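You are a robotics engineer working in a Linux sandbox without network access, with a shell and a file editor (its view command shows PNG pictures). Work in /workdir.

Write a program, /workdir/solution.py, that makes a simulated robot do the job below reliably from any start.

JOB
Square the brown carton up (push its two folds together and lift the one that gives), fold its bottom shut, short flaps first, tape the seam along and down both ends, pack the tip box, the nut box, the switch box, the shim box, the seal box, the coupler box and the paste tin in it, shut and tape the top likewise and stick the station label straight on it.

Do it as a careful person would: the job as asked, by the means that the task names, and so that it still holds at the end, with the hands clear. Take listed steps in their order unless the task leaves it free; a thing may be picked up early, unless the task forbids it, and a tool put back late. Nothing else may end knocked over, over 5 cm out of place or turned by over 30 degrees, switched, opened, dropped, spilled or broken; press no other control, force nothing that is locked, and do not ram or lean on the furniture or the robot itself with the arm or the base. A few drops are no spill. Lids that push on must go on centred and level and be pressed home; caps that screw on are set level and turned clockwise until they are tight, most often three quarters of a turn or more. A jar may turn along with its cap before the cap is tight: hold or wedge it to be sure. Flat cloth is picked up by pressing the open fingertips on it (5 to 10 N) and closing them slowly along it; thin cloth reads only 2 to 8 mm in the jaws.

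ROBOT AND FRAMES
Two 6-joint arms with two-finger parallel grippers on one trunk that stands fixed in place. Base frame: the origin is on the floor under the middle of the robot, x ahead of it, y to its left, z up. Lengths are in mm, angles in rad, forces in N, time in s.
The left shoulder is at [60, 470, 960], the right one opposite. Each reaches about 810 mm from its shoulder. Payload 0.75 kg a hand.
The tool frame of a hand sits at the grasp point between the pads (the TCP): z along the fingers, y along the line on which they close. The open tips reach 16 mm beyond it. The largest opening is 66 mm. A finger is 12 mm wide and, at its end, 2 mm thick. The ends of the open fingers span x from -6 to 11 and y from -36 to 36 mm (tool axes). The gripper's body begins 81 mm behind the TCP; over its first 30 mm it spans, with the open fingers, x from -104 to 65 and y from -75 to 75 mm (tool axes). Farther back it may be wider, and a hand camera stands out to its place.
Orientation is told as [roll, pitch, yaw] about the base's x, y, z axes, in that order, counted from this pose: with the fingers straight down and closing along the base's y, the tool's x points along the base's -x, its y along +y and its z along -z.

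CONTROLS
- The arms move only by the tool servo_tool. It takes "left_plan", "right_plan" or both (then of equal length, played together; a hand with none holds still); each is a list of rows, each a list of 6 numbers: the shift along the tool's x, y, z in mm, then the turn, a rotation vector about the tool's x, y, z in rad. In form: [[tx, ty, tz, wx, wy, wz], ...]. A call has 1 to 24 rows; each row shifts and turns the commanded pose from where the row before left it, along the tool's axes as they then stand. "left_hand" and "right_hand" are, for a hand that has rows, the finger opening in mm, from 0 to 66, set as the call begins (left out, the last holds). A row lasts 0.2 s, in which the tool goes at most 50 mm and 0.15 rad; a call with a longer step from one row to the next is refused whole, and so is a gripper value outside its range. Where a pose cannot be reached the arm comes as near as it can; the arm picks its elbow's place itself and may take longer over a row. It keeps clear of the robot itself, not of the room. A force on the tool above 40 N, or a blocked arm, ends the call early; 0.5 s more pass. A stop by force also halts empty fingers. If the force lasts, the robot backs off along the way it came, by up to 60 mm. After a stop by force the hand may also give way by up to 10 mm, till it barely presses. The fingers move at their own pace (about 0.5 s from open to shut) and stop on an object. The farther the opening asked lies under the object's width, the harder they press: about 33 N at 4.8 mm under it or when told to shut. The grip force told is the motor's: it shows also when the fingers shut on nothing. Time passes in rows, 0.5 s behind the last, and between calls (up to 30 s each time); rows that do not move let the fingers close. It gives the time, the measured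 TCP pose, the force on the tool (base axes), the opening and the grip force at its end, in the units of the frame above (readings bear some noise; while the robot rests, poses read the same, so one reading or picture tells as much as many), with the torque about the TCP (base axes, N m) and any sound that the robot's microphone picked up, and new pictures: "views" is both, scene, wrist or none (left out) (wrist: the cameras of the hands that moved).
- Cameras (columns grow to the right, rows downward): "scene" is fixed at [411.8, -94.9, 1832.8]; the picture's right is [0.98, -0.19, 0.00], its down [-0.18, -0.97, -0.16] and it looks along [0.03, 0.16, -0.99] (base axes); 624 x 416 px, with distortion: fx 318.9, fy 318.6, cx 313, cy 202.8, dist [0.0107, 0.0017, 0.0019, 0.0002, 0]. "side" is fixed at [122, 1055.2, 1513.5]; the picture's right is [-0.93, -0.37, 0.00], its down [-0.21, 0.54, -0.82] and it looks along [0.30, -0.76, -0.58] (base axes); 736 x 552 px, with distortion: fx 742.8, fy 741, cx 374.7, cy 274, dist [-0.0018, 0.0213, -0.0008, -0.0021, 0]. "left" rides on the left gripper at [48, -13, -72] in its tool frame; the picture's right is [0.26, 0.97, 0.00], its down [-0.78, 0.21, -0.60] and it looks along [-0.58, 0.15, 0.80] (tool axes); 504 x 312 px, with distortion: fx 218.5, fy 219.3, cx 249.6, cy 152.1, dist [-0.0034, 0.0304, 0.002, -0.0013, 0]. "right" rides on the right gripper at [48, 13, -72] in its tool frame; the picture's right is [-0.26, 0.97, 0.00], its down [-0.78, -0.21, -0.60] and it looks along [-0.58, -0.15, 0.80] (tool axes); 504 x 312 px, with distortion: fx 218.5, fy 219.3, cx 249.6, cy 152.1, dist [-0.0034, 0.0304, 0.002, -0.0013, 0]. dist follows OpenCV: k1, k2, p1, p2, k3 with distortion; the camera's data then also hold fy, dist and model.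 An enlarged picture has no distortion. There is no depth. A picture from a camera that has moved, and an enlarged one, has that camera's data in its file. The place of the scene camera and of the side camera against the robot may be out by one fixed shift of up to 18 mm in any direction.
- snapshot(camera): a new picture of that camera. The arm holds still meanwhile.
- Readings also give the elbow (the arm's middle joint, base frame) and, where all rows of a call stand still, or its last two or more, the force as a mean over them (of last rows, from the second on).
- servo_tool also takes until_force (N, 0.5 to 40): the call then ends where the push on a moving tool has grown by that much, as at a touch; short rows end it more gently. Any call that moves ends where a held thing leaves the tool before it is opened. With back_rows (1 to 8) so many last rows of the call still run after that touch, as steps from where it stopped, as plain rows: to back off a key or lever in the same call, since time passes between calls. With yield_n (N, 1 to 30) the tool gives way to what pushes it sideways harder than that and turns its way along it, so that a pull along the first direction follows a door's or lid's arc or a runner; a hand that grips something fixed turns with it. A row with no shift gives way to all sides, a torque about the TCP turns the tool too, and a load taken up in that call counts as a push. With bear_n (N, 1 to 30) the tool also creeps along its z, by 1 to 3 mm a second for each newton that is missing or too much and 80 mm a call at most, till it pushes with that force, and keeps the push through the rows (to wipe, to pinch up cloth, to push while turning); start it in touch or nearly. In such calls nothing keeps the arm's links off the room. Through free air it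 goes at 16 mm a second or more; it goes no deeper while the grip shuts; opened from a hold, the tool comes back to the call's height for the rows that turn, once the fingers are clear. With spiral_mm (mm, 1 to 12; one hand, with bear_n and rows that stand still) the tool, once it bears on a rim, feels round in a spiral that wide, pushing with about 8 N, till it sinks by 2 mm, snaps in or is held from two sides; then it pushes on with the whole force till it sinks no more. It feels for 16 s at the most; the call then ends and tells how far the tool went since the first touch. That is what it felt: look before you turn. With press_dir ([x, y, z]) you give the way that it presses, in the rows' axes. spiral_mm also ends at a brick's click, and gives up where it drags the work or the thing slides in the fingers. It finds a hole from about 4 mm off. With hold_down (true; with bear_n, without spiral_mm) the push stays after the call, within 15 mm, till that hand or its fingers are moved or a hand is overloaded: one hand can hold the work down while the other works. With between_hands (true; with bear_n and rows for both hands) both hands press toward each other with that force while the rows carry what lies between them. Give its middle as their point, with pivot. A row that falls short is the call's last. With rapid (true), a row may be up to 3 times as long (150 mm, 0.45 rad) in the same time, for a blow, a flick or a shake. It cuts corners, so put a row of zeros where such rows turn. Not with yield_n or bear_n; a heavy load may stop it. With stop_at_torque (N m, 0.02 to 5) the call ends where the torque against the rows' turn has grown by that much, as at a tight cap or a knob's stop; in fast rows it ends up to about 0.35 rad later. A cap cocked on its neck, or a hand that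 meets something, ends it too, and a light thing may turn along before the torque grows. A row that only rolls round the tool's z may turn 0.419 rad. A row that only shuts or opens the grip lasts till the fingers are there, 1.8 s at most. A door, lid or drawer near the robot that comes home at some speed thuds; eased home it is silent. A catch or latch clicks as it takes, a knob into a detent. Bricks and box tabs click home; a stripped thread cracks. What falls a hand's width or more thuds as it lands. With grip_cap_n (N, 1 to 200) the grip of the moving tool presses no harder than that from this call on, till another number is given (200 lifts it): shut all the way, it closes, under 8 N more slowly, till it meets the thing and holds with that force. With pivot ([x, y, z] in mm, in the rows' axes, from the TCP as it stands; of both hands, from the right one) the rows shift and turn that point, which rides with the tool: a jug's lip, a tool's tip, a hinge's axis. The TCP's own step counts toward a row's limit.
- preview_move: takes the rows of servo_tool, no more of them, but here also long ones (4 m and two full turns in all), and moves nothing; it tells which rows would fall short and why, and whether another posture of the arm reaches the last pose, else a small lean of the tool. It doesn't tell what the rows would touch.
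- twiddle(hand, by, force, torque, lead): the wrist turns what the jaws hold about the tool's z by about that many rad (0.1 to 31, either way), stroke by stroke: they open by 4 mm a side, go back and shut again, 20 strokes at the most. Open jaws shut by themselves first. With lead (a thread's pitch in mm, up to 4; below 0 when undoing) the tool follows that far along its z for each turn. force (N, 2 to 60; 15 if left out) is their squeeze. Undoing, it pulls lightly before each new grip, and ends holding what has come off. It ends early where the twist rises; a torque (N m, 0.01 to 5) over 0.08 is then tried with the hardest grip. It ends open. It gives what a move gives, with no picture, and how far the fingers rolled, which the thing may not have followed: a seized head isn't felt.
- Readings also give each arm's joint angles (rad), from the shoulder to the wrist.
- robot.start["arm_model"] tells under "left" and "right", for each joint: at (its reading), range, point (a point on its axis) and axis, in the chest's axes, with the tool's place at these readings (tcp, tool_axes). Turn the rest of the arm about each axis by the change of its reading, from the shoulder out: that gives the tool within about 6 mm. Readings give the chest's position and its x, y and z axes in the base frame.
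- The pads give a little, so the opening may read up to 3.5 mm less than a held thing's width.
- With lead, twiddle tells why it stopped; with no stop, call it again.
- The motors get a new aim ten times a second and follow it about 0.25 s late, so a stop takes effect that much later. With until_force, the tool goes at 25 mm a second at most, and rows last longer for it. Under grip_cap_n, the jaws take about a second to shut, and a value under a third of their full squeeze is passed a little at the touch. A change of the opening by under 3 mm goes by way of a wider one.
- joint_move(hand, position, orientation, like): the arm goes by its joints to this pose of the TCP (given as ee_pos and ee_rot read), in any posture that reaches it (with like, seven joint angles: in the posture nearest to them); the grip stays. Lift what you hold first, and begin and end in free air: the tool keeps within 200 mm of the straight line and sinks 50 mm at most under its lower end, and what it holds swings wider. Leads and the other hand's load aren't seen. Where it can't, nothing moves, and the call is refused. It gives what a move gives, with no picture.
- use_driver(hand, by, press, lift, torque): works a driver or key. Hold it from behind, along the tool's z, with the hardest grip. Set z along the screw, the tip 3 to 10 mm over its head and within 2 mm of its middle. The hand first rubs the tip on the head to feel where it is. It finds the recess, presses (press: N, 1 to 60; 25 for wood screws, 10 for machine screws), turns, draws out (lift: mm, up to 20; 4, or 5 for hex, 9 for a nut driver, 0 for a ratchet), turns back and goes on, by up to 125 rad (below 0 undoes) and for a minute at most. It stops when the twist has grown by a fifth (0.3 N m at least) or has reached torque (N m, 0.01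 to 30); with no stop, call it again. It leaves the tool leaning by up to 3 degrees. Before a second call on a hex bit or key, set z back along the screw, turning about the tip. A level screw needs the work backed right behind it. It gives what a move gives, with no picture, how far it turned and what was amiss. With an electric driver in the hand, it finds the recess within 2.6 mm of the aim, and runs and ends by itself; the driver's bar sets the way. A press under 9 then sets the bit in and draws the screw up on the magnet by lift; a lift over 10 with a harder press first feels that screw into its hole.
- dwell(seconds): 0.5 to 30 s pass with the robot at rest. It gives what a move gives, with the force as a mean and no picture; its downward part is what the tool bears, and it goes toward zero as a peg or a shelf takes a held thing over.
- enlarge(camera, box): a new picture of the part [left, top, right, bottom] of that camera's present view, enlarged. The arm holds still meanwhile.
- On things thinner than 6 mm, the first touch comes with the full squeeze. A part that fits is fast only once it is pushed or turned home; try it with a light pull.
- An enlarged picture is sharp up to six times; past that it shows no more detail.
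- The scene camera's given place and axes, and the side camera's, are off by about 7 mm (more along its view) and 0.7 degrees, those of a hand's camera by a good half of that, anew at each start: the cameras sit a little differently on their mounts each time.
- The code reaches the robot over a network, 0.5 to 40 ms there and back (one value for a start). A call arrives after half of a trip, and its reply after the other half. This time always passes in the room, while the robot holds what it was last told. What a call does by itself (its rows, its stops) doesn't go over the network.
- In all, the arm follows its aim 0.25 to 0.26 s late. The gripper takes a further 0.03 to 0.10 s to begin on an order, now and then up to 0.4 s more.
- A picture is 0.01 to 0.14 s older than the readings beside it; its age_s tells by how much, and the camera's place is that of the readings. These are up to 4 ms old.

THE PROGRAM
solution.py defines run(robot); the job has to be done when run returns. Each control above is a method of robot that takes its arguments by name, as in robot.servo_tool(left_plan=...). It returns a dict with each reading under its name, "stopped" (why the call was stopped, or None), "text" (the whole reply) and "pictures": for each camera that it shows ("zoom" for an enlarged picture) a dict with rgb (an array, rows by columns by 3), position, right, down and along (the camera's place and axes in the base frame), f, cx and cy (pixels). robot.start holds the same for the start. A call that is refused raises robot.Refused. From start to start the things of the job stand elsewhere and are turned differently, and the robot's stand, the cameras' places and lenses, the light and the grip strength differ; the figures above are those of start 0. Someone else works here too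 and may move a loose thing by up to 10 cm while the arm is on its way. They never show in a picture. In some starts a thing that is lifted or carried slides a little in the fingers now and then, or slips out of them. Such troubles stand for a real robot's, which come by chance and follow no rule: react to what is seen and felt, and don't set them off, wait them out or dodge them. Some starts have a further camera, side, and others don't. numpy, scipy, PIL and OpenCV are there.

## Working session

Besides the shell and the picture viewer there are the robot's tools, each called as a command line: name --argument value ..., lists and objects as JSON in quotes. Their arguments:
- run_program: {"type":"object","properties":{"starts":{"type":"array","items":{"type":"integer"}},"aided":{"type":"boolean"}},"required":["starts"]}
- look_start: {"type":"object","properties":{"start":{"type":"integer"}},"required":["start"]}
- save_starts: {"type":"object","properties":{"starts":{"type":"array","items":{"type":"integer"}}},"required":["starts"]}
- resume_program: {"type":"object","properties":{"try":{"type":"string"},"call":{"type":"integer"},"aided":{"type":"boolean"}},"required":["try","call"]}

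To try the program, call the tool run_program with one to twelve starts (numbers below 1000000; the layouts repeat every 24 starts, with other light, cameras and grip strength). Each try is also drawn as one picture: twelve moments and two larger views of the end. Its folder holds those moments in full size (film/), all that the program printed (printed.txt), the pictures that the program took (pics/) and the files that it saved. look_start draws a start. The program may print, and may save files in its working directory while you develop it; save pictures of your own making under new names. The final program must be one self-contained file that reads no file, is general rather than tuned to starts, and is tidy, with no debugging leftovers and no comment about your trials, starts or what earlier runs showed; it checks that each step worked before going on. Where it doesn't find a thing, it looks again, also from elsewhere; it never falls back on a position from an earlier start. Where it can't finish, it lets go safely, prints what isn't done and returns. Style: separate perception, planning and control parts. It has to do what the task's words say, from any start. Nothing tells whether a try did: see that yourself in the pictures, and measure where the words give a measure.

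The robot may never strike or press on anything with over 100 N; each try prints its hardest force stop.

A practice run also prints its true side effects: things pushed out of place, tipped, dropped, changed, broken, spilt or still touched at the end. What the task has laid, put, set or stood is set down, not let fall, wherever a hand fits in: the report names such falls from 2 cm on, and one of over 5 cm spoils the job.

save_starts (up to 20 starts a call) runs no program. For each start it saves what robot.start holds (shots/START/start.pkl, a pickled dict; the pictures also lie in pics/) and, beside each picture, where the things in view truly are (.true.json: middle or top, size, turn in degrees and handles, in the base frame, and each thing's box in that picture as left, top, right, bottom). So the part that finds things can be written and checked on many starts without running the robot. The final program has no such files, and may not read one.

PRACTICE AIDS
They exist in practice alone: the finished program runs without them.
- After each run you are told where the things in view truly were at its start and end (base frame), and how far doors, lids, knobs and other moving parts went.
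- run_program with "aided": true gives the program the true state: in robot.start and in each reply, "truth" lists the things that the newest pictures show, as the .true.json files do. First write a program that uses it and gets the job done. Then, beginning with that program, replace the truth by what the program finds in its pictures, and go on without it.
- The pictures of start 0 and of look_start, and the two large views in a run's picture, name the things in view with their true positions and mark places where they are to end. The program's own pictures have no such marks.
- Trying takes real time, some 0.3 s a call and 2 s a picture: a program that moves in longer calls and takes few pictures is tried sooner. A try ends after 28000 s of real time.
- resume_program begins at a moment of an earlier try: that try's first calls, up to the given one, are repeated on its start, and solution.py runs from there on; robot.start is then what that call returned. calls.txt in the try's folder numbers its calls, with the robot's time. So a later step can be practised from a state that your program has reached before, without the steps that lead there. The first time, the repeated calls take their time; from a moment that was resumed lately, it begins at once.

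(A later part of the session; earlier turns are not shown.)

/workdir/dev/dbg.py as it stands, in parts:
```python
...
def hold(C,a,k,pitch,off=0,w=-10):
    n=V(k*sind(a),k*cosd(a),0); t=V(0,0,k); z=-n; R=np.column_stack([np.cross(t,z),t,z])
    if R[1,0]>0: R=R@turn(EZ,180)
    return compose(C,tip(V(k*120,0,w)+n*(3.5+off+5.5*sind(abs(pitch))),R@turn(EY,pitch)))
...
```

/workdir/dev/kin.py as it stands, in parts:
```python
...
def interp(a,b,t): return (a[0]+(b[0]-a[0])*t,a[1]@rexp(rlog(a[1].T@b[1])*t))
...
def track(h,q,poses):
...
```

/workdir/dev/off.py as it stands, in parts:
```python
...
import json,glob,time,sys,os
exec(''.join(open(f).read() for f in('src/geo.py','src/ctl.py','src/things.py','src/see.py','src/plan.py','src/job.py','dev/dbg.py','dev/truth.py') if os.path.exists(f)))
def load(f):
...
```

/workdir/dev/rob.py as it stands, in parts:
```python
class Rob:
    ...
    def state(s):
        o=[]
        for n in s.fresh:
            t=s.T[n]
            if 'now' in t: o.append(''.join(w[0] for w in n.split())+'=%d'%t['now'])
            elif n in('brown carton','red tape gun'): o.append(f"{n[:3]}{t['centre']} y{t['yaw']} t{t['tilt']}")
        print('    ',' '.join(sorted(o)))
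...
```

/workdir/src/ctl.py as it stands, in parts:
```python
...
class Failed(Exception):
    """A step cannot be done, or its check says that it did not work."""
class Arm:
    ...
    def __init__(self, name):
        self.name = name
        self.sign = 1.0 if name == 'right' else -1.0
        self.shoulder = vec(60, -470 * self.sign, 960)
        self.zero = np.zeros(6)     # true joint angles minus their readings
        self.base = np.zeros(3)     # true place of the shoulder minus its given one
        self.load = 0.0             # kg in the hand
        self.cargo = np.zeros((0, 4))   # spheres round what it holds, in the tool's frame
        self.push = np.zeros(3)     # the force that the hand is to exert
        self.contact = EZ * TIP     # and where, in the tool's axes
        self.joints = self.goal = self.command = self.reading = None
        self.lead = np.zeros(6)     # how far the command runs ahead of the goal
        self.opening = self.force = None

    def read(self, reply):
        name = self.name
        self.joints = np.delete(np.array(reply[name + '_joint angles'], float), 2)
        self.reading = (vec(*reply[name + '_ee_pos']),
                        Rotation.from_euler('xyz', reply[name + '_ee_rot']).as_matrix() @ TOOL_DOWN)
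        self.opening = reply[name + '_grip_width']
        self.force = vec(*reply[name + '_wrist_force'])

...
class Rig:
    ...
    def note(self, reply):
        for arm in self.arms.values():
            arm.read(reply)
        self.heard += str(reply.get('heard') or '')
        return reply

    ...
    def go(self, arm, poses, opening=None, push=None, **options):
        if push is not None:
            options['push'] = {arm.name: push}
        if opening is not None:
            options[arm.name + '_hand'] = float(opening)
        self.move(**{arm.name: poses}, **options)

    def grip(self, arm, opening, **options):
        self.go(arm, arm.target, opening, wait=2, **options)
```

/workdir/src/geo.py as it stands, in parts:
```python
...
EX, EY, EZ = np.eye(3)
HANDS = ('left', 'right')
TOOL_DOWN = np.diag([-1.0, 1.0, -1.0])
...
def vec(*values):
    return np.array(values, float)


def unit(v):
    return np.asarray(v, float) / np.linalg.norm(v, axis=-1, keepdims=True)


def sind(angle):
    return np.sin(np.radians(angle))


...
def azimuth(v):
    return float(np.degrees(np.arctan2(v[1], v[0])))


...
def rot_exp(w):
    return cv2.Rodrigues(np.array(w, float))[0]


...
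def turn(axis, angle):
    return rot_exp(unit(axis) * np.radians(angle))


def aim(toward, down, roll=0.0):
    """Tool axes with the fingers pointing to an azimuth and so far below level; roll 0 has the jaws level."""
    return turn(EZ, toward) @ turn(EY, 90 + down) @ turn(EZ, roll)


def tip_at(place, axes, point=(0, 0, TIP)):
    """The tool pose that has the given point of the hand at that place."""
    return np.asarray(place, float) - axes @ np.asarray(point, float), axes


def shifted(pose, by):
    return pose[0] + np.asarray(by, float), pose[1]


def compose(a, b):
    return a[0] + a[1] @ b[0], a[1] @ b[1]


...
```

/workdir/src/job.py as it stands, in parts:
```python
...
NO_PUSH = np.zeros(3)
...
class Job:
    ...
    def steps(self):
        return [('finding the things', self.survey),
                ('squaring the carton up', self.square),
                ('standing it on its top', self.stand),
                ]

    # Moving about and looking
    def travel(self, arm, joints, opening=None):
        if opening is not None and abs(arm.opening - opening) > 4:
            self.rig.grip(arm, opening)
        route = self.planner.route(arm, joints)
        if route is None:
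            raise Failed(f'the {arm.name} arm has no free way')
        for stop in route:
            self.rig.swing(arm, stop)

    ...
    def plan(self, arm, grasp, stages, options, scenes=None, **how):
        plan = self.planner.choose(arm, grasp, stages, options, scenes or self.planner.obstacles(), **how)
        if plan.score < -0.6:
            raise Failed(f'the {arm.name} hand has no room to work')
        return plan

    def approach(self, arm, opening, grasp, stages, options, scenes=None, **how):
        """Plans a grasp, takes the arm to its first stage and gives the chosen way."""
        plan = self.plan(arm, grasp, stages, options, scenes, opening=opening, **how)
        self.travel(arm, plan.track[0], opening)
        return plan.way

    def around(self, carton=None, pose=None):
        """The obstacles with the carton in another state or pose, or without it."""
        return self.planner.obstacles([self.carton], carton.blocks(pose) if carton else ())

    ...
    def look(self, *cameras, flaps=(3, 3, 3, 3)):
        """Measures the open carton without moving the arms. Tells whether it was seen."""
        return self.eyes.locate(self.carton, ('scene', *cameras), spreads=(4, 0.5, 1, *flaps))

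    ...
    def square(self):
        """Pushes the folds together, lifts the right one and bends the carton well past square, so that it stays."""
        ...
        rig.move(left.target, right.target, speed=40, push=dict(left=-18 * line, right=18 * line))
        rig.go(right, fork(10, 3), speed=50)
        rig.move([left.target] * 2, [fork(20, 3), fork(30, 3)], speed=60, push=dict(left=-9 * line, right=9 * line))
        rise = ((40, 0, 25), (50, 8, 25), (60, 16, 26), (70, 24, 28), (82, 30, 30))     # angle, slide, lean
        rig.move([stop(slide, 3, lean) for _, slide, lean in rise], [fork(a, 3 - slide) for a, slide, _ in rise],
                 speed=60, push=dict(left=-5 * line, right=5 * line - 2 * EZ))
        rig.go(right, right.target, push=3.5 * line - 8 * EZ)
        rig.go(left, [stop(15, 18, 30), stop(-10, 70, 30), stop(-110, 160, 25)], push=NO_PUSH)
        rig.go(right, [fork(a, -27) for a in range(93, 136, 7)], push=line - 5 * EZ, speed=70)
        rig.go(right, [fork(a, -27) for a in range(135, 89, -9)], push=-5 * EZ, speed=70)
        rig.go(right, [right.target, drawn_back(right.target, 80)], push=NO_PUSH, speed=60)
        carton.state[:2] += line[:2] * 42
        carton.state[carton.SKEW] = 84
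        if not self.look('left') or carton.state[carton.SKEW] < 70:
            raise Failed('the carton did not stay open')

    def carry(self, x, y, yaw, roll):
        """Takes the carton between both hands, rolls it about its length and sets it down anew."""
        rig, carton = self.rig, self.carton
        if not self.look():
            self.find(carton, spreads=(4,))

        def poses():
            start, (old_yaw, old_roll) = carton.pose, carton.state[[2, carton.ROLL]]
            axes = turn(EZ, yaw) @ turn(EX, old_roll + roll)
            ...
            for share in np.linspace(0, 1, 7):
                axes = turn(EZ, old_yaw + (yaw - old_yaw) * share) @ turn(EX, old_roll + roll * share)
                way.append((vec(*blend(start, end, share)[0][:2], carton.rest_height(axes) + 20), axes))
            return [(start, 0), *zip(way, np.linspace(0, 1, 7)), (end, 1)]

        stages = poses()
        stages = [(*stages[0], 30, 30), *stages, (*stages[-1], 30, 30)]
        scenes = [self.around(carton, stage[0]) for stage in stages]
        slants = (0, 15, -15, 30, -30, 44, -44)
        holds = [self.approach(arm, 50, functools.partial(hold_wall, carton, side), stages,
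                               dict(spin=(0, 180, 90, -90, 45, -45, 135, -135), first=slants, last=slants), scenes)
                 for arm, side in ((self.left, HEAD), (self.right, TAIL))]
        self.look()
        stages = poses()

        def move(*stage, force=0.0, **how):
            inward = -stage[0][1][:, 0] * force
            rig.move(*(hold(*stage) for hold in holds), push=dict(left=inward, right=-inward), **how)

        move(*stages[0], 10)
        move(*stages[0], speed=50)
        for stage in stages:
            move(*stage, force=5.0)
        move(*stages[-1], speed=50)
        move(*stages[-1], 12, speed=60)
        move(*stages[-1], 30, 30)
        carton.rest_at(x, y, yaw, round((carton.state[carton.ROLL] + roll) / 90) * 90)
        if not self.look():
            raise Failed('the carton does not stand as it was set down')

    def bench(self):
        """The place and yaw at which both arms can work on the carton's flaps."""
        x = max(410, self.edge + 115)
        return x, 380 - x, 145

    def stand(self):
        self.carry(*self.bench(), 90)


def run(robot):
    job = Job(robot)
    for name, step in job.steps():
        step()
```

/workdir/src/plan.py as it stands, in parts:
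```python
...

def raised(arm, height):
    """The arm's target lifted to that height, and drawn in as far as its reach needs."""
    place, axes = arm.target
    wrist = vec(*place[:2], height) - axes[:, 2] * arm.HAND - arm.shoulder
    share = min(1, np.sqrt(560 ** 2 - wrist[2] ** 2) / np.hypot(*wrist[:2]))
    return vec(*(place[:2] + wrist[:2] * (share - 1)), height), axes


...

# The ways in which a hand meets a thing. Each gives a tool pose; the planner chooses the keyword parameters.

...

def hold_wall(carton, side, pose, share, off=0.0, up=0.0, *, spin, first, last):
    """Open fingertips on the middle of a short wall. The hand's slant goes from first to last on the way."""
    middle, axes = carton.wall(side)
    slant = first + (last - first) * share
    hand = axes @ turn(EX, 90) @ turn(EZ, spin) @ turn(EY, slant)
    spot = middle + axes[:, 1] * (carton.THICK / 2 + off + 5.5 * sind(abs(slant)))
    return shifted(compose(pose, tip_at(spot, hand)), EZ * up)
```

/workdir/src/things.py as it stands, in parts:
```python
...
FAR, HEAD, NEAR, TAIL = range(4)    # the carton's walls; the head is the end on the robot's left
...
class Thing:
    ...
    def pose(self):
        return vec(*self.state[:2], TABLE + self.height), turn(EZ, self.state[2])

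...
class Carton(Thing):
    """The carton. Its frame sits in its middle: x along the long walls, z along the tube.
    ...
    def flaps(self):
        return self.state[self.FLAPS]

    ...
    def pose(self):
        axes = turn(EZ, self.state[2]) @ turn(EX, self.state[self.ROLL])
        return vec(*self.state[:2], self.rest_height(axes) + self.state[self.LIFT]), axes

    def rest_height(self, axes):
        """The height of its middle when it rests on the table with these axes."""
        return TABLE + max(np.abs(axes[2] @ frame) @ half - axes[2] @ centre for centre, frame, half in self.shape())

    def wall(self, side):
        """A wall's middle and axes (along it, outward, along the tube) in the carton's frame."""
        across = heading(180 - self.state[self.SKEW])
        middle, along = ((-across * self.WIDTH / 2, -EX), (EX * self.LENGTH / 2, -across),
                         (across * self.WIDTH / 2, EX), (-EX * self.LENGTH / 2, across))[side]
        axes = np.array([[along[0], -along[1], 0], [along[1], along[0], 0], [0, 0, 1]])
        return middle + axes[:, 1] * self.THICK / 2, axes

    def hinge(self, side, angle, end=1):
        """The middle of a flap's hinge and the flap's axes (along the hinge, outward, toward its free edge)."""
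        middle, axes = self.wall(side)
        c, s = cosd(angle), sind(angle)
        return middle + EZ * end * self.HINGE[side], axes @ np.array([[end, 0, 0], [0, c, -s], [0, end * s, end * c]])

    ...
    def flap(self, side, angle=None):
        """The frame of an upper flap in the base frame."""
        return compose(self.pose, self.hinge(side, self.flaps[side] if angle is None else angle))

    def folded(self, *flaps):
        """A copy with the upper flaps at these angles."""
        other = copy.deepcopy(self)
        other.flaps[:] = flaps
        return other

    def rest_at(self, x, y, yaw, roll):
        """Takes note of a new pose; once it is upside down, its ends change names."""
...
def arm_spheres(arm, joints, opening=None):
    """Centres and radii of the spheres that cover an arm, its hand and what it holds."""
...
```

```bash
cd /workdir; grep -h "cal " runs/044_*/dev.txt | cut -c1-150; sed -n '12,200p' runs/044_start7/dev.txt | sed 's/  */ /g; s/\. / /g; s/\.\]/]/g' | cut -c1-200
```

```text
[79 80s] cal left [-1.3 -0.9  0.6  3.   0.8 -0.6] [-0.3  2.6 -1.8] [ 1.7  2.2 -0.7 -0.1  0.3  0.2] 330.0
[79 80s] cal right [-0.1  0.  -0.2  0.7 -0.   0.8] [ 0.5 -0.8 -1.2] [ 1.7 -1.  -3.5 -0.2  0.   0. ] 330.0
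[78 82s] cal left [ 0.8  0.1 -0.2 -1.6  0.7  2.1] [0.2 1.9 0.1] [-1.7  0.9  1.4 -0.1  0.1  0.1] 228.0
[78 82s] cal right [-0.2 -0.4 -0.2  0.4  1.9  1.3] [ 0.3  0.3 -3.5] [2.7 1.  4.2 0.3 0.  0. ] 228.0
[79 82s] cal left [ 0.5 -0.6  0.2 -0.4  1.7  2.5] [ 0.5  2.8 -2.7] [ 1.7 -1.6  3.2 -0.2 -0.2 -0.2] 222.0
[79 82s] cal right [ 0.   0.3 -0.2  0.2  2.  -0.2] [ 1.  -0.5  1. ] [ 0.2  0.4  4.7 -0.1 -0.1 -0. ] 222.0
[79 81s] cal left [ 0.6  0.3 -0.4 -0.2 -1.4  3.5] [-0.3  2.2  0.3] [ 1.1  0.3  0.5  0.3 -0.1 -0.1] 234.0
[79 81s] cal right [-0.7 -0.2  0.1  1.2  0.2 -4. ] [ 1.2 -0.9 -0.2] [ 5.2 -1.   7.8 -0.1 -0.1 -0.3] 234.0
[82 88s] cal left [ 0.9 -0.5  0.  -3.4  0.2 -1.4] [-2.3 -2.9 -6. ] [-0.7  2.4  2.5  0.2  0.   0.1] 230.0
[82 88s] cal right [-0.3 -0.6  0.8  0.2 -0.   2. ] [ 0.3  1.6 -0.8] [ 1.4  0.6  2.8 -0.1  0.4  0.3] 230.0
[77 85s] cal left [ 0.2  0.3  0.2 -2.7  1.8 -0.1] [-0.8 -1.1 -0.8] [-2.9  0.  -2.3  0.   0.2  0.2] 226.0
[77 85s] cal right [-1.  -1.2  0.3  4.1  1.4 -1.7] [-0.1  0.4 -4. ] [  1.5   6.5 -11.2   0.3  -0.1  -0.1] 226.0
[22 6s] see paste tin True 1.00 24 [556.6 330.9 -0.1] ERR [-8.4 4.9 0 ]
[24 6s] see board True 1.00 34 [639.3 101.6 2.2] ERR None
[73 82s] see tape gun True 0.90 54 [ 586.1 -345.5 8.3] ERR [0.3 3.5 0.3]
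[74 82s] see station label True 1.00 40 [ 363.7 -485.8 -16.2] ERR [-1.3 0.2 -0.2]
[75 82s] see tip box True 1.00 28 [297 316.6 -87 ] ERR [2 0.6 0 ]
[76 82s] see nut box True 1.00 28 [311.6 430.8 -92.5] ERR [ 2.6 -1.2 -0.5]
[77 82s] see switch box True 1.00 28 [392.3 309.1 78.2] ERR [1.3 0.1 0.2]
[78 82s] see shim box True 1.00 28 [379.1 439.9 -86.5] ERR [ 2.1 -1.1 -0.5]
[79 82s] see coupler box True 1.00 28 [468.4 406.2 -85.9] ERR [ 1.4 -0.8 0.1]
[80 82s] see seal box True 1.00 28 [482.9 293.5 84.8] ERR [ 0.9 -0.5 -0.2]
[81 82s] see paste tin True 0.96 23 [565.4 325.3 7.3] ERR [ 0.4 -0.7 0 ]
[82 88s] cal left [ 0.9 -0.5 0 -3.4 0.2 -1.4] [-2.3 -2.9 -6 ] [-0.7 2.4 2.5 0.2 0 0.1] 230.0
[82 88s] cal right [-0.3 -0.6 0.8 0.2 -0 2 ] [ 0.3 1.6 -0.8] [ 1.4 0.6 2.8 -0.1 0.4 0.3] 230.0
[82 88s] STEP 1 squaring the carton up
[82 88s] plan left 0.68 ('stop_fold', {'along': -18}, array([0.6, 0.1, 2.4, 0.8, 0.4, 1.8])) 0.1s slack 0.65 q3@4/8 step 0.25 room (7, 1, 'sph34@[214 289 826]')
[82 88s] plan right 0.99 ('fork_fold', {'along': 0}, array([0.6, 0.4, 1.6, 0.3, 1 , 0.2])) 0.0s slack 0.44 q2@25/26 step 0.09 room (24, 1, 'sph12@[ 429 -195 772]')
[83 90s] mv l [ 341 561 1066] give [-2 -0 -4] F [-2 -1 -2] g0 C 0
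[86 94s] see carton True 0.95 176 [363.2 29.8 103.9 2 90 0 0 0 0 0 ] ERR [ 0.2 0.6 0.1 0 0 -0.4 nan nan nan 0 ]
[87 97s] mv l [294 235 759] give [ 0 -0 -1] F [ 0 -0 2] g0 r [ 407 -150 811] give [-0 -0 -1] F [ 1 -0 4] g66 C [363 29 104 2 90 0 nan nan nan -0]
[88 99s] mv l [295 234 741] give [ 1 -1 -0] F [-2 1 3] g0 r [ 408 -149 750] give [0 1 6] F [-8 -8 18] g66 C [363 29 104 2 90 0 nan nan nan -0]
[89 100s] mv r [ 407 -151 757] give [-0 -1 -2] F [ 3 2 -5] g66 C [363 29 104 2 90 0 nan nan nan -0]
[90 101s] mv r [ 406 -139 760] give [ 1 -0 -1] F [-6 -5 1] g66 C [363 29 104 2 90 0 nan nan nan -0]
[91 103s] mv l [292 234 739] give [-2 -1 -2] F [-0 12 6] g0 r [ 402 -134 759] give [-2 4 -1] F [ 1 -18 5] g66 C [359 32 104 2 90 -0 nan nan nan -0]
[92 104s] mv r [ 398 -135 778] give [-5 0 -4] F [ 12 -10 -5] g66 C [357 32 104 8 90 9 nan nan nan -0]
[93 106s] mv l [292 233 739] give [-2 -2 -2] F [-2 8 3] g0 r [ 398 -118 842] give [-1 -0 -0] F [ 4 -8 -2] g66 C [357 41 104 29 90 39 nan nan nan -0]
[94 110s] mv l [300 206 742] give [-1 -0 -1] F [-4 4 4] g0 r [375 -26 938] give [-3 6 5] F [-5 -7 4] g66 C [349 76 104 86 90 85 nan 0 0 nan]
[95 111s] mv r [374 -25 937] give [-4 6 4] F [ 1 -0 6] g65 C [349 76 104 86 90 85 nan 0 0 nan]
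[96 113s] mv l [268 341 900] give [ 1 -0 -0] F [ 0 -2 -4] g0 C [348 76 104 84 90 82 nan nan 0 -0]
[97 116s] mv r [348 109 891] give [4 1 5] F [ -5 -10 7] g66 C [337 143 103 135 90 57 nan nan 0 -0]
[98 119s] mv r [371 -6 939] give [-2 3 3] F [5 6 3] g65 C [346 79 102 96 90 82 nan nan 0 -0]
[99 122s] mv r [389 -64 992] give [ 3 -0 -0] F [ 2 2 -5] g66 C [354 46 102 72 90 78 nan nan 0 -0]
[101 122s] see carton True 0.95 158 [354.3 47.9 102.3 74 89.9 -0.9 0 1.6 1.4 -0.6] ERR [ 0.4 2 0 1.6 0 -0.3 nan nan 1.4 -0.6]
[102 124s] STEP 2 standing it on its top
[103 124s] see carton True 0.93 158 [354.4 47.7 102.3 73.9 89.9 -1.6 0 1.5 1.1 -0.7] ERR [ 0.5 1.8 0 1.6 -0.1 -0.4 nan nan 1.1 -0.7]
[103 124s] plan left 0.94 ('hold_wall', {'spin': 0, 'first': 0, 'last': 15}, array([ 0.3, 0.4, 2.6, -1.1, -1.2, 0.2])) 0.0s slack 0.47 q5@23/26 step 0.13 room (13, 9, 'sph52@[221 240 877]')
[104 127s] mv l [270 342 902] give [2 0 2] F [ 1 -2 -2] g50 C [354 46 102 72 90 -1 nan nan 0 -0]
[105 130s] plan right 0.58 ('hold_wall', {'spin': 180, 'first': 30, 'last': -30}, array([ 0.4, 0.7, 1.8, 1.6, 1.3, -2.6])) 0.6s slack 0.22 q2@16/26 step 0.13 room (21, 1, 'sph12@[422 -99 840]')
[106 132s] mv r [390 -64 996] give [3 0 4] F [-0 1 -3] g50 C [354 46 102 72 90 -1 nan 0 0 nan]
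[110 137s] see carton True 0.93 164 [354 47.3 102.4 73.7 89.9 -2 0 1.1 -0.2 -0.3] ERR [ 0.3 1.4 0 1.4 -0.1 -1.2 nan 1.1 nan -0.3]
[111 140s] mv l [326 178 827] give [1 0 0] F [-2 2 5] g50 r [384 -85 820] give [1 0 1] F [-4 -3 4] g50 C [354 46 102 72 90 -1 nan 0 nan -0]
[112 141s] mv l [327 168 824] give [-0 0 -1] F [-3 2 3] g50 r [380 -75 822] give [-1 1 1] F [-1 0 -5] g50 C [354 46 102 72 90 -1 nan 0 nan -0]
[113 142s] mv l [327 168 823] give [-0 0 -1] F [-2 4 3] g50 r [381 -75 823] give [-0 1 2] F [ 1 -4 -5] g50 C [354 46 102 73 90 -1 nan 0 nan -0]
[114 144s] mv l [327 168 845] give [-0 0 -1] F [ 3 3 -9] g50 r [380 -75 841] give [-1 1 -2] F [ 8 0 -8] g50 C [354 46 102 74 89 20 nan 0 nan -0]
[115 146s] mv l [323 152 877] give [ 0 1 -1] F [ 3 4 -6] g50 r [403 -83 875] give [-1 1 -1] F [-5 -6 3] g50 C [364 34 109 74 103 52 nan 0 nan -0]
[116 148s] mv l [320 135 902] give [ 2 2 -1] F [-2 8 -8] g50 r [426 -89 900] give [-1 1 -1] F [-5 -8 4] g50 C [374 22 116 74 116 76 nan 0 nan -0]
[117 149s] mv l [315 114 915] give [ 2 2 -2] F [-4 7 -5] g50 r [450 -95 915] give [ 0 -0 -1] F [-6 -8 4] g50 C [384 9 123 74 131 91 nan 0 nan -0]
[118 151s] mv l [312 92 918] give [ 1 1 -3] F [-6 8 4] g50 r [472 -98 920] give [0 1 0] F [-5 -6 5] g50 C [393 -4 131 64 146 95 nan 0 nan -0]
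[119 153s] mv l [309 68 911] give [ 0 1 -3] F [-7 7 3] g50 r [ 491 -102 914] give [-1 1 1] F [11 -1 -6] g50 C [400 -17 138 62 161 88 nan 0 nan -0]
[120 155s] mv l [309 44 895] give [ 0 1 -1] F [-6 6 4] g50 r [ 509 -100 896] give [-3 4 -0] F [ 8 -1 -5] g50 C [407 -28 147 57 177 68 nan 0 nan -0]
[121 156s] mv l [310 42 878] give [ 2 -1 1] F [-4 4 6] g50 r [507 -99 879] give [-5 5 3] F [-5 -5 4] g50 C [407 -28 148 124 -0 51 nan 1 nan -0]
[122 157s] mv l [312 43 876] give [ 3 1 -1] F [-1 2 5] g50 r [ 508 -100 877] give [-4 4 -0] F [-9 -2 5] g50 C [407 -28 148 124 0 51 nan 1 nan -0]
[123 158s] mv l [302 51 877] give [ 1 -1 0] F [ 2 -3 -7] g50 r [ 519 -112 877] give [-0 1 0] F [-9 -2 4] g50 C [407 -28 148 124 0 51 nan 1 nan -0]
[124 160s] mv l [289 66 906] give [-1 -0 -1] F [ 3 -3 -8] g50 r [ 530 -126 906] give [-1 2 -0] F [ 3 1 -5] g50 C [407 -28 148 124 0 51 nan 1 nan -0]
[125 160s] see carton True 0.99 227 [409 -27.9 147.9 123.6 0.1 -0.5 -1.3 -1.8 1.6 3.3] ERR [ 2 0.5 -0.5 -0.3 0 -0.2 nan -2.8 nan 3.3]
```

```bash
cd /workdir && cut -c1-150 runs/030_start13/printed.txt | tail -16; cat runs/030_start13/calls.txt | tail -14 | tr '\n' ';'; cat > dl <<'E'
#!/bin/bash
# dl run from to : dev log between two call numbers
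awk -F'[][ ]' -v a=${2:-0} -v b=${3:-9999} '/^\[/{n=$2} n>=a&&n<=b' runs/$1/dev.txt | sed 's/  */ /g; s/\. / /g; s/\.\]/]/g; s/\[ /[/g; s/ \]/]/g; s/nan/_/g; s/-0\b/0/g; s/array//' | cut -c1-${4:-210}
E
chmod +x dl; echo; for s in 13 8 5; do ./dl 044_start$s | grep -B5 "STEP 2" | cut -c1-130; done; ./dl 044_start8 108 | grep -o "C \[.*"
```

```text
#12 r tip [390.3 -34.5 934.8] give [-4.7  6.5  1.6] F [1.8 0.4 6.1] g 61.8
     C [411.8  67.  831.1] u az 88.8 el 1.0 w [100.  -2.   0.] a 87.8 bb=0 bt=0 lb=0 lt=0
     C [410.7  67.5 828.3] u az 89.2 el 0.0 w [100.  -1.   0.] a 86.5 bb=0 bt=0 rb=-0 rt=-0
#15 r tip [391.7  68.3 908.6] give [-3.1  1.5 -3.9] F [-6.2 -8.   1.1] g 61.8
     C [411.5 118.7 814.9] u az 89.3 el -0.0 w [100.  -1.   0.] a 122.9 bb=0 bt=0 rb=-0
#17 r tip [393.6 -16.1 935.2] give [-1.3  2.  -0.3] F [6.5 5.7 3.2] g 61.6
     C [410.9  77.2 828.3] u az 89.1 el 0.1 w [100.  -1.   0.] a 93.0 bb=0 bt=0 rb=-0 rt=-0
#18 r tip [395.6 102.3 887.9] give [0.6 0.2 2.3] F [ -6.9 -10.9   5.2] g 61.8
     C [412.5 138.1 803.4] u az 88.9 el -0.1 w [100.  -2.  -0.] a 135.0 bb=0 bt=0 rb=-0
#20 r tip [395.  -17.3 936.1] give [0.1 0.8 0.6] F [7.1 7.5 0.4] g 61.8
     C [407.5  75.9 828.3] u az 88.9 el 0.0 w [100.  -2.  -0.] a 93.3 bb=0 bt=0 rb=-0 rt=-0
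#21 r tip [402.2 122.9 887.7] give [ 6.9  1.3 24.4] F [ -6.6 -11.2  16.9] g 60.8
     C [419.9 159.5 803.4] u az 88.4 el -0.1 w [100.  -3.  -0.] a 135.0 bb=0 lb=-0 rb=-0
#23 r tip [392.3 -14.8 934.8] give [-2.6  3.3 -0.7] F [6.2 6.3 1. ] g 61.6
     C [408.2  76.2 828.3] u az 89.5 el 0.0 w [100.  -1.   0.] a 94.5 bb=0 bt=0 rb=-0 rt=-0
     C [408.1  61.4 828.3] u az 89.5 el -0.1 w [100.  -1.   0.] a 84.5 bb=0 bt=0 rb=-0
12 20.3 s servo_tool;13 22.9 s servo_tool;14 22.9 s enlarge;15 25.5 s servo_tool;16 25.5 s enlarge;17 27.9 s servo_tool;18 30.8 s servo_tool;19 30.8 s enlarge;20 33.8 s servo_tool;21 37.1 s servo_tool;22 37.2 s enlarge;23 40.7 s servo_tool;24 43.5 s servo_tool;25 43.5 s enlarge;
[92 107s] mv l [413 347 899] give [0 1 -1] F [0 0 -6] g0 C [411 68 90 85 90 82 _ 0 0 _]
[93 110s] mv r [392 103 890] give [-1 2 4] F [-7 -10 7] g66 C [413 139 90 135 90 57 _ _ 0 _]
[94 113s] mv r [391 -18 938] give [-1 2 2] F [6 7 3] g66 C [411 72 90 95 90 82 _ 0 0 _]
[95 116s] mv r [392 -78 992] give [0 -2 0] F [8 7 -1] g66 C [411 38 90 72 90 78 _ 0 0 _]
[97 116s] see carton True 0.96 129 [410.1 34.2 90.2 75.5 90 -1.4 0 0.2 2.3 1.3] ERR [-1.4 -3.6 0 3.3 0 0.1 _ _ 2.3 1.3]
[98 118s] STEP 2 standing it on its top
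[91 110s] mv l [321 343 900] give [2 0 0] F [0 0 -5] g0 C [366 64 99 85 90 82 _ 0 0 _]
[92 113s] mv r [357 100 891] give [1 0 5] F [-5 -10 8] g66 C [356 131 99 135 90 57 _ 0 0 _]
[93 116s] mv r [373 -15 937] give [-2 4 2] F [5 7 2] g65 C [363 65 100 98 90 81 _ 0 0 _]
[94 118s] mv r [384 -76 989] give [1 -1 -3] F [6 5 -2] g66 C [369 28 100 72 90 78 _ 0 0 _]
[96 118s] see carton True 0.79 185 [362.2 44.6 99.6 82.4 89.4 0.1 0 2 3.5 0] ERR [-7 16.9 0.1 9.9 0.5 4.5 _ _ 3.5 0]
[97 121s] STEP 2 standing it on its top
[112 142s] mv l [298 352 901] give [4 0 1] F [2 -1 -5] g0 C [365 81 104 84 90 82 _ 0 0 _]
[113 145s] mv r [342 109 890] give [2 1 5] F [-3 -8 8] g65 C [349 146 104 135 90 57 _ 0 0 _]
[114 148s] mv r [379 -3 938] give [0 3 2] F [7 7 4] g65 C [364 85 105 95 90 82 _ 0 0 _]
[115 151s] mv r [397 -59 991] give [1 0 -1] F [1 1 -5] g66 C [373 52 105 72 90 78 _ 0 0 _]
[117 151s] see carton True 0.85 203 [361 62.7 104.3 81.6 88.2 0.9 0 1.8 0.2 0] ERR [-11.8 11 0.4 9.6 -1.7 6.6 _ _ 0.2 0]
[118 154s] STEP 2 standing it on its top
C [367 40 100 73 90 -7 _ 0 _ 0]
C [367 41 100 73 90 -7 _ 0 _ 0]
C [367 40 100 78 90 12 _ 0 _ 0]
C [372 28 107 80 104 35 _ 0 _ 0]
C [378 17 115 77 118 60 _ 0 _ 0]
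C [385 4 123 74 133 76 _ 0 _ 0]
C [392 -9 131 71 148 82 _ 0 _ 0]
C [398 -23 139 68 164 76 _ 0 _ 0]
C [407 -35 147 114 -2 62 _ 0 _ 0]
C [407 -36 148 116 0 44 _ 0 _ 0]
C [408 -36 148 116 0 44 _ 0 _ 0]
C [408 -36 148 116 0 44 _ 0 _ 0]
C [408 -36 148 116 0 44 _ 0 _ 0]
```

```bash
cd /workdir && python3 - <<'E'
s=open('src/plan.py').read()
s=s.replace('''    spot = middle + axes[:, 1] * (carton.THICK / 2 + off + 5.5 * sind(abs(slant)))
    return shifted(compose(pose, tip_at(spot, hand)), EZ * up)
''','''    spot = middle + axes[:, 1] * (carton.THICK / 2 + off + 5.5 * sind(abs(slant)))
    return shifted(compose(pose, tip_at(spot, hand)), EZ * up)


def push_flap(carton, side, angle, off=0.0, up=0.0, *, along, toward, down, roll, reach=66):
    """Shut fingertips on the outside of a flap; toward counts from the way in which it folds."""
    place, axes = carton.flap(side, angle)
    hand = aim(azimuth(-carton.flap(side, 0)[1][:, 1]) + toward, down, roll)
    return tip_at(place + axes @ vec(along, 2.5 + 5.5 * abs(hand[:, 0] @ axes[:, 1]) + off, reach) + EZ * up, hand)
''')
open('src/plan.py','w').write(s)
s=open('src/ctl.py').read()
s=s.replace("self.opening = self.force = None","self.opening = self.asked = self.force = None").replace("            options[arm.name + '_hand'] = float(opening)","            options[arm.name + '_hand'] = arm.asked = float(opening)")
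s=s.replace("    def grip(self","""    def pause(self, seconds):
        self.note(self.robot.dwell(seconds=seconds))

    def grip(self""")
open('src/ctl.py','w').write(s)
s=open('src/job.py').read()
s=s.replace("if opening is not None and abs(arm.opening - opening) > 4:","if opening not in (None, arm.asked):")
s=s.replace("""push=line - 5 * EZ, speed=70)
""","""push=line - 5 * EZ, speed=70)
        rig.pause(10)
""")
s=s.replace("spin=(0, 180, 90, -90, 45, -45, 135, -135), first","spin=spins, first").replace("for arm, side in ((self.left, HEAD), (self.right, TAIL))]\n        self.look()","for arm, side, spins in ((self.left, HEAD, across), (self.right, TAIL, (*across, 0, 180)))]\n        self.look()").replace("        slants = (0, 15","        square = carton.folded(*carton.flaps)\n        square.state[carton.SKEW] = 90\n        across, slants = (90, -90, 135, -135, 45, -45), (0, 15").replace("functools.partial(hold_wall, carton, side)","functools.partial(hold_wall, square, side)").replace("self.approach(arm, 50, functools","self.approach(arm, 56, functools")
s=s.replace("        move(*stages[0], 10)\n","        move(*stages[0], 14)\n").replace("        carton.rest_at(x, y","        carton.state[carton.SKEW] = 90\n        carton.rest_at(x, y")
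s=s.replace('''        self.carry(*self.bench(), 90)
''','''        self.carry(*self.bench(), 90)

    def fold_short_flaps(self, limit=140):
        """Folds both short flaps at once, so that the carton stays put, and past level, so that they stay down."""
        rig, carton = self.rig, self.carton
        angles = np.linspace(0, limit, 8)
        stages = [(0, 25, 30), (0, 25), *zip(angles), (limit, 0, 120)]
        scenes = [self.around(carton.folded(carton.flaps[FAR], a, carton.flaps[NEAR], a)) for a, *_ in stages]
        options = dict(along=(0, 30, -30), toward=(0, 30, -30, 60, -60), down=(60, 50, 70), roll=(0, 45, -45, 90, -90))
        right = self.plan(self.right, functools.partial(push_flap, carton, TAIL), stages, options, scenes, opening=0)
        left = self.plan(self.left, functools.partial(push_flap, carton, HEAD), stages, options, scenes, opening=0,
                         partner=swept(self.right, right.track, 0))
        self.travel(self.left, left.track[0], 0)
        self.travel(self.right, right.track[0], 0)
        self.look()

        def move(*stages, **how):
            rig.move(*([plan.way(*stage) for stage in stages] for plan in (left, right)), **how)

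        move((0, 20), *zip(angles[:4]), speed=90)
        move(*zip(angles[4:]), speed=70, push=dict(left=-3 * EZ, right=-3 * EZ))
        rig.pause(15)
        move(*zip(angles[:2:-1]), (angles[3], 0, 60), push=dict(left=NO_PUSH, right=NO_PUSH))
        carton.flaps[[HEAD, TAIL]] = 75
        self.look(*HANDS, flaps=(3, 10, 3, 10))
''').replace("""self.stand),
""","""self.stand),
                ('folding the short flaps', self.fold_short_flaps),
""")
open('src/job.py','w').write(s)
s=open('src/plan.py').read()
s=s.replace("def raised(",'''def swept(arm, track, opening=None):
    """The spheres of an arm all along a track."""
    return tuple(map(np.concatenate, zip(*(arm_spheres(arm, joints, opening) for joints in track[::2]))))


def raised(''')
open('src/plan.py','w').write(s)
E
./mk; ./dry 13 v | grep -v STEP | cut -c1-260 | tail -5; ./dryall 0 5 11;  ./mk runs/044_start13:1
```

```text
  File "solution.py", line 1066, in plan
    raise Failed(f'the {arm.name} hand has no room to work')
sol.Failed: the right hand has no room to work

FAIL 3 folding the short flaps Failed('the right hand has no room to work') line ['fold_short_flaps:1255', 'plan:1066'] call 88
0: l0.32 r0.95 l0.73 r-0.02 r-1.07 FAIL 3 folding the short flaps Failed('the right hand has no room to work') line ['fold_short_flaps:1255', 'plan:1066'] call 87
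5: l0.57 r-0.46 l0.57 r-0.46 l0.86 r-0.85 l0.98 r-1.40 l-0.13 r0.41 l0.69 r-0.38 l0.50 r-0.33 l0.83 r-0.95 l0.78 r0.63 r0.91 l0.78 r0.63 l0.65 r0.53 r-1.06 FAIL 3 folding the short flaps Failed('the right hand has no room to work') line ['fold_short_flaps:1255', 'plan:1066'] call 94
11: l0.90 r0.74 l0.69 r-0.89 FAIL 2 standing it on its top Failed('the right hand has no room to work') line ['stand:1246', 'carry:1218', 'approach:1071'] call 70
runs/044_start13 call 78
```

```bash
cd /workdir && sed -i 's/toward=(0, 30, -30, 60, -60), down=(60, 50, 70), roll=(0, 45, -45, 90, -90))/toward=(0, 30, -30, 55, -55), down=(60, 50, 70),\n                       roll=(0, 45, -45, 90, -90, 135, -135))/; s/(limit, 0, 120)\]/(60, 0, 60)]/' src/job.py; ./mk; ./dry 13 v | grep "^plan" | cut -c1-260 | tail -4
```

```text
plan right 0.95 ('fork_fold', {'along': -18}, array([0.6, 0.3, 1.8, 0.3, 0.9, 0.5])) 0.0s slack 0.45 q2@25/26 step 0.10 room (12, 1, 'sph20@[ 413. -228.  801.]')
plan left 0.73 ('hold_wall', {'spin': 45, 'first': 15, 'last': 15}, array([ 0.1,  0.6,  2.2, -1.3, -1.3, -0.5])) 0.9s slack 0.54 q2@3/26 step 0.12 room (12, 1, 'sph35@[359. 294. 792.]')
plan right 0.58 ('hold_wall', {'spin': -135, 'first': 15, 'last': -44}, array([ 0.4,  0.8,  1.7,  1.6,  1.3, -1.7])) 0.1s slack 0.26 q2@25/26 step 0.12 room (17, 8, 'sph15@[ 536. -109.  944.]')
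plan right -0.78 ('push_flap', {'along': 30, 'toward': -55, 'down': 70, 'roll': 45}, array([ 0.5,  0.6,  0.7,  0.3,  1.6, -0.2])) 1.3s slack 0.18 q3@0/19 step 0.08 room (-6, 7, 'sph36@[ 460. -161. 1002.]')
```

```bash
cd /workdir && python3 - <<'E'
s=open('src/plan.py').read()
a=s.index("def push_flap(")
s=s[:a]+'''def leaning(carton, spin, to_head, to_near):
    """Tool axes over the carton: spin 0 has the jaws across it, and the wrist leans to its head and its near side."""
    return turn(EZ, carton.state[2]) @ rot_exp(np.radians([-to_near, to_head, 0])) @ turn(EZ, spin) @ TOOL_DOWN


def on_flap(carton, side, angle, along, reach, off, hand):
    """Shut fingertips on the outside of a flap, so far from its hinge."""
    place, axes = carton.flap(side, angle)
    along *= np.sign(axes[:, 0] @ carton.pose[1] @ (1, 1, 0))
    return tip_at(place + axes @ vec(along, 2.5 + 5.5 * abs(hand[:, 0] @ axes[:, 1]) + off, reach), hand)


def push_short(carton, side, angle, off=0.0, *, along, spin, out, near):
    """Fingertips that follow a short flap down, the hand rising upright as they go."""
    out = np.interp(angle, (0, 90), (out + 20, out)) * (1 if side == HEAD else -1)
    return on_flap(carton, side, angle, along, 66, off, leaning(carton, spin, out, near))


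'''
open('src/plan.py','w').write(s)
s=open('src/job.py').read()
a=s.index("        stages = [(0, 25, 30)"); b=s.index("        self.travel(self.left, left.track[0], 0)")
s=s[:a]+'''        stages = [(0, 20), *zip(angles)]
        scenes = [self.around(carton.folded(carton.flaps[FAR], a, carton.flaps[NEAR], a)) for a, *_ in stages]
        options = dict(along=(0, -30), spin=(0, 180, 90, -90, 45, -45, 135, -135), out=(25, 35), near=(0, 15, 28))
        right = self.plan(self.right, functools.partial(push_short, carton, TAIL), stages, options, scenes, opening=0)
        left = self.plan(self.left, functools.partial(push_short, carton, HEAD), stages, options, scenes, opening=0,
                         partner=swept(self.right, right.track, 0))
'''+s[b:]
s=s.replace("limit=140","limit=125").replace("(angles[3], 0, 60)","(angles[2], 10)")
open('src/job.py','w').write(s)
E
./mk; for i in 13 0; do ./dry $i v | grep "^plan\|^OK\|^FA" | cut -c1-260 | tail -3; done;  ./mk runs/044_start13:1
```

```text
plan right 0.58 ('hold_wall', {'spin': -135, 'first': 15, 'last': -44}, array([ 0.4,  0.8,  1.7,  1.6,  1.3, -1.7])) 0.1s slack 0.26 q2@25/26 step 0.12 room (17, 8, 'sph15@[ 536. -109.  944.]')
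plan right -0.97 ('push_short', {'along': 0, 'spin': 0, 'out': 25, 'near': 28}, array([ 0.3,  0.9,  0.6,  0.9,  1.7, -2.1])) 0.2s slack 0.02 q3@0/10 step 0.17 room (-13, 6, 'sph40@[ 449. -162.  988.]')
FAIL 3 folding the short flaps Failed('the right hand has no room to work') line ['fold_short_flaps:1266', 'plan:1077'] call 88
plan right -0.02 ('hold_wall', {'spin': 0, 'first': -15, 'last': 44}, array([0.5, 0.7, 1.7, 1.7, 1.1, 0.7])) 0.3s slack 0.11 q2@25/26 step 0.13 room (6, 9, 'sph41@[ 583. -240.  812.]')
plan right -inf None 0.1s None
FAIL 3 folding the short flaps Failed('the right hand has no room to work') line ['fold_short_flaps:1266', 'plan:1077'] call 87
runs/044_start13 call 78
```

```bash
cd /workdir && python3 - <<'E'
s=open('src/plan.py').read()
a=s.index("def hold_wall(")
s=s[:a]+'''def leaning(spin, to_head, to_near):
    """Tool axes in the carton's frame: spin 0 has the jaws across it; the wrist leans to its head and its near side."""
    return rot_exp(np.radians([-to_near, to_head, 0])) @ turn(EZ, spin) @ TOOL_DOWN


def hold_wall(side, pose, share, off=0.0, up=0.0, *, spin, first, last):
    """Open fingertips, both on a short wall. The hand's slant goes from first to last on the way."""
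    out, slant = EX * (2 - side), first + (last - first) * share
    hand = np.column_stack([np.cross(out, EZ), EZ, -out]) @ turn(EZ, spin) @ turn(EY, slant)
    spot = out * (Carton.LENGTH / 2 + Carton.THICK + off + 5.5 * sind(abs(slant)))
    return shifted(compose(pose, tip_at(spot, hand)), EZ * up)


def touch_wall(side, pose, share, off=0.0, up=0.0, *, spin, out, first, last):
    """Shut fingertips on a short wall. The wrist's lean to the near side goes from first to last on the way."""
    hand = leaning(spin, out * (2 - side), first + (last - first) * share)
    spot = vec((2 - side) * (Carton.LENGTH / 2 + Carton.THICK + 1 + off + 5.5 * abs(hand[0, 0])), 0, 10)
    return shifted(compose(pose, tip_at(spot, hand)), EZ * up)


def on_flap(carton, side, angle, along, reach, off, hand):
    """Shut fingertips on the outside of a flap, so far from its hinge."""
    place, axes = carton.hinge(side, angle)
    along *= np.sign(axes[:2, 0].sum())
    spot = place + axes @ vec(along, 2.5 + 5.5 * abs(hand[:, 0] @ axes[:, 1]) + off, reach)
    return compose(carton.pose, tip_at(spot, hand))


def push_short(carton, side, angle, off=0.0, *, spin, out, near):
    """Fingertips that follow a short flap down, the hand rising upright as they go."""
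    out = np.interp(angle, (0, 90, 135), (out + 40, out + 15, out))
    return on_flap(carton, side, angle, 0, 66, off, leaning(spin, out * (2 - side), near))


'''
open('src/plan.py','w').write(s)
s=open('src/job.py').read()
a=s.index("    def carry("); b=s.index("    def fold_short")
s=s[:a]+'''    def carry(self, x, y, yaw, roll=0, force=5.0):
        """Takes the carton between both hands to another place: sliding it, or rolling it about its length."""
        rig, carton = self.rig, self.carton
        if roll:
            slants = (0, 15, -15, 30, -30, 42, -42)
            grasp, opening, options = hold_wall, 56, dict(spin=(90, -90, 135, -135, 45, -45), first=slants, last=slants)
        else:
            leans = (0, 20, -20, 40, -40)
            grasp, opening, options = touch_wall, 0, dict(spin=(0, 180), out=(45, 60, 35), first=leans, last=leans)
        stages = carriage(carton, x, y, yaw, roll)
        stages = [(*stages[0], 25, 20), *stages, (*stages[-1], 25, 20)]
        scenes = [self.around(carton, stage[0]) for stage in stages]
        holds = [self.approach(arm, opening, functools.partial(grasp, side), stages, options, scenes)
                 for arm, side in ((self.left, HEAD), (self.right, TAIL))]
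        self.look()
        stages = carriage(carton, x, y, yaw, roll)

        def move(*stages, squeeze=0.0, **how):
            ways = [[hold(*stage) for stage in stages] for hold in holds]
            inward = unit(ways[1][len(stages) // 2][0] - ways[0][len(stages) // 2][0]) * squeeze
            rig.move(*ways, push=dict(left=inward, right=-inward), **how)

        move((*stages[0], 14))
        move(stages[0], speed=50)
        move(stages[0], squeeze=force)
        for first in (1, 5):
            move(*stages[first:first + 4], squeeze=force, speed=130)
        move(stages[-1], speed=50)
        move((*stages[-1], 12), (*stages[-1], 25, 20), speed=80)
        carton.state[carton.SKEW] = 90
        carton.rest_at(x, y, yaw, round((carton.state[carton.ROLL] + roll) / 90) * 90)
        if not self.look():
            raise Failed('the carton does not stand as it was set down')

    def middle(self):
        """The place and yaw at which each arm has one end of the carton before it."""
        return max(400, self.edge + 100), 35, 92

    def bench(self):
        """The place and yaw at which the tape gun can run along the carton."""
        x = max(410, self.edge + 115)
        return x, 380 - x, 145

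    def stand(self):
        self.carry(*self.middle(), 90)

'''+s[b:]
s=s.replace("dict(along=(0, -30), spin=(0, 180, 90, -90, 45, -45, 135, -135), out=(25, 35), near=(0, 15, 28))","dict(spin=(0, 180), out=(26, 33), near=(0, 10))").replace("limit=125","limit=135")
s=s.replace("""self.fold_short_flaps),
""","""self.fold_short_flaps),
                ('turning it for the tape gun', lambda: self.carry(*self.bench())),
""")
open('src/job.py','w').write(s)
s=open('src/plan.py').read()
s=s.replace("# The ways in which",'''def carriage(carton, x, y, yaw, roll):
    """The carton's poses on its way to a new place, each with the share of the way that is done."""
    start, (old_yaw, old_roll), way = carton.pose, carton.state[[2, carton.ROLL]], []
    for share in np.linspace(0, 1, 7):
        axes = turn(EZ, old_yaw + (yaw - old_yaw) * share) @ turn(EX, old_roll + roll * share)
        place = vec(*(start[0][:2] * (1 - share) + vec(x, y) * share), carton.rest_height(axes))
        way.append(((place + EZ * (20 if roll else 3), axes), share))
    return [(start, 0), *way, ((place, axes), 1)]


# The ways in which''')
open('src/plan.py','w').write(s)
E
./mk; for i in 13 0; do ./dry $i v | grep "^plan\|^OK\|^FA" | cut -c1-260 | tail -7; done;  ./mk runs/044_start13:1
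```

```text
plan left 0.77 ('hold_wall', {'spin': 45, 'first': 15, 'last': 0}, array([ 0.2,  0.6,  2.2, -1.3, -1.3, -0.5])) 1.1s slack 0.36 q5@25/26 step 0.13 room (12, 1, 'sph35@[359. 294. 792.]')
plan right 0.93 ('hold_wall', {'spin': 90, 'first': 15, 'last': 0}, array([ 0.5,  0.8,  2.1, -0.8, -1.3, -1.3])) 0.1s slack 0.37 q2@3/26 step 0.13 room (11, 1, 'sph34@[ 359. -159.  763.]')
plan right 0.55 ('push_short', {'spin': 0, 'out': 26, 'near': 0}, array([ 0.4,  0.3,  1.9, -1.8, -1. ,  1.2])) 0.2s slack 0.33 q4@9/10 step 0.16 room (4, 8, 'sph15@[393. -56. 911.]')
plan left 0.51 ('push_short', {'spin': 180, 'out': 26, 'near': 0}, array([ 0.3,  0.1,  2.1, -1.8, -1.1,  1.1])) 0.2s slack 0.38 q4@9/10 step 0.16 room (4, 8, 'sph13@[387. 125. 911.]')
plan left 0.86 ('touch_wall', {'spin': 180, 'out': 60, 'first': 0, 'last': 0}, array([ 0.3,  0.3,  2.1, -1.7, -1. ,  0.9])) 0.2s slack 0.71 q3@11/20 step 0.34 room (22, 1, 'sph12@[384. 187. 913.]')
plan right 0.83 ('touch_wall', {'spin': 180, 'out': 45, 'first': 0, 'last': 40}, array([ 0.5,  0.3,  1.8, -2.1, -0.8, -1.7])) 0.2s slack 0.38 q2@19/20 step 0.09 room (14, 8, 'sph13@[ 511. -137.  905.]')
OK t=176 real=5
plan left 0.77 ('hold_wall', {'spin': 45, 'first': 15, 'last': 0}, array([ 0.1,  0.6,  2.3, -1.3, -1.3, -0.5])) 1.2s slack 0.37 q5@25/26 step 0.14 room (15, 1, 'sph35@[349. 312. 792.]')
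plan right 0.95 ('hold_wall', {'spin': 90, 'first': 0, 'last': 0}, array([ 0.5,  0.9,  1.7, -1.3, -1.4, -1. ])) 0.0s slack 0.24 q2@3/26 step 0.10 room (11, 1, 'sph34@[ 414. -147.  763.]')
plan right 0.55 ('push_short', {'spin': 0, 'out': 26, 'near': 0}, array([ 0.4,  0.3,  1.8, -1.8, -1.1,  1.2])) 0.1s slack 0.32 q4@9/10 step 0.16 room (4, 8, 'sph15@[423. -56. 911.]')
plan left 0.51 ('push_short', {'spin': 180, 'out': 26, 'near': 0}, array([ 0.3,  0.2,  2. , -1.8, -1.1,  1.1])) 0.1s slack 0.37 q4@9/10 step 0.15 room (4, 8, 'sph13@[417. 125. 911.]')
plan left 0.87 ('touch_wall', {'spin': 180, 'out': 60, 'first': 20, 'last': 0}, array([ 0.3,  0.2,  2.2, -1.3, -0.8,  0.4])) 0.2s slack 0.80 q3@8/20 step 0.27 room (19, 1, 'sph12@[404. 184. 908.]')
plan right 0.83 ('touch_wall', {'spin': 180, 'out': 45, 'first': 0, 'last': 40}, array([ 0.5,  0.4,  1.7, -2.2, -0.9, -1.7])) 0.1s slack 0.27 q2@19/20 step 0.10 room (14, 8, 'sph13@[ 546. -172.  905.]')
OK t=173 real=3
runs/044_start13 call 78
```

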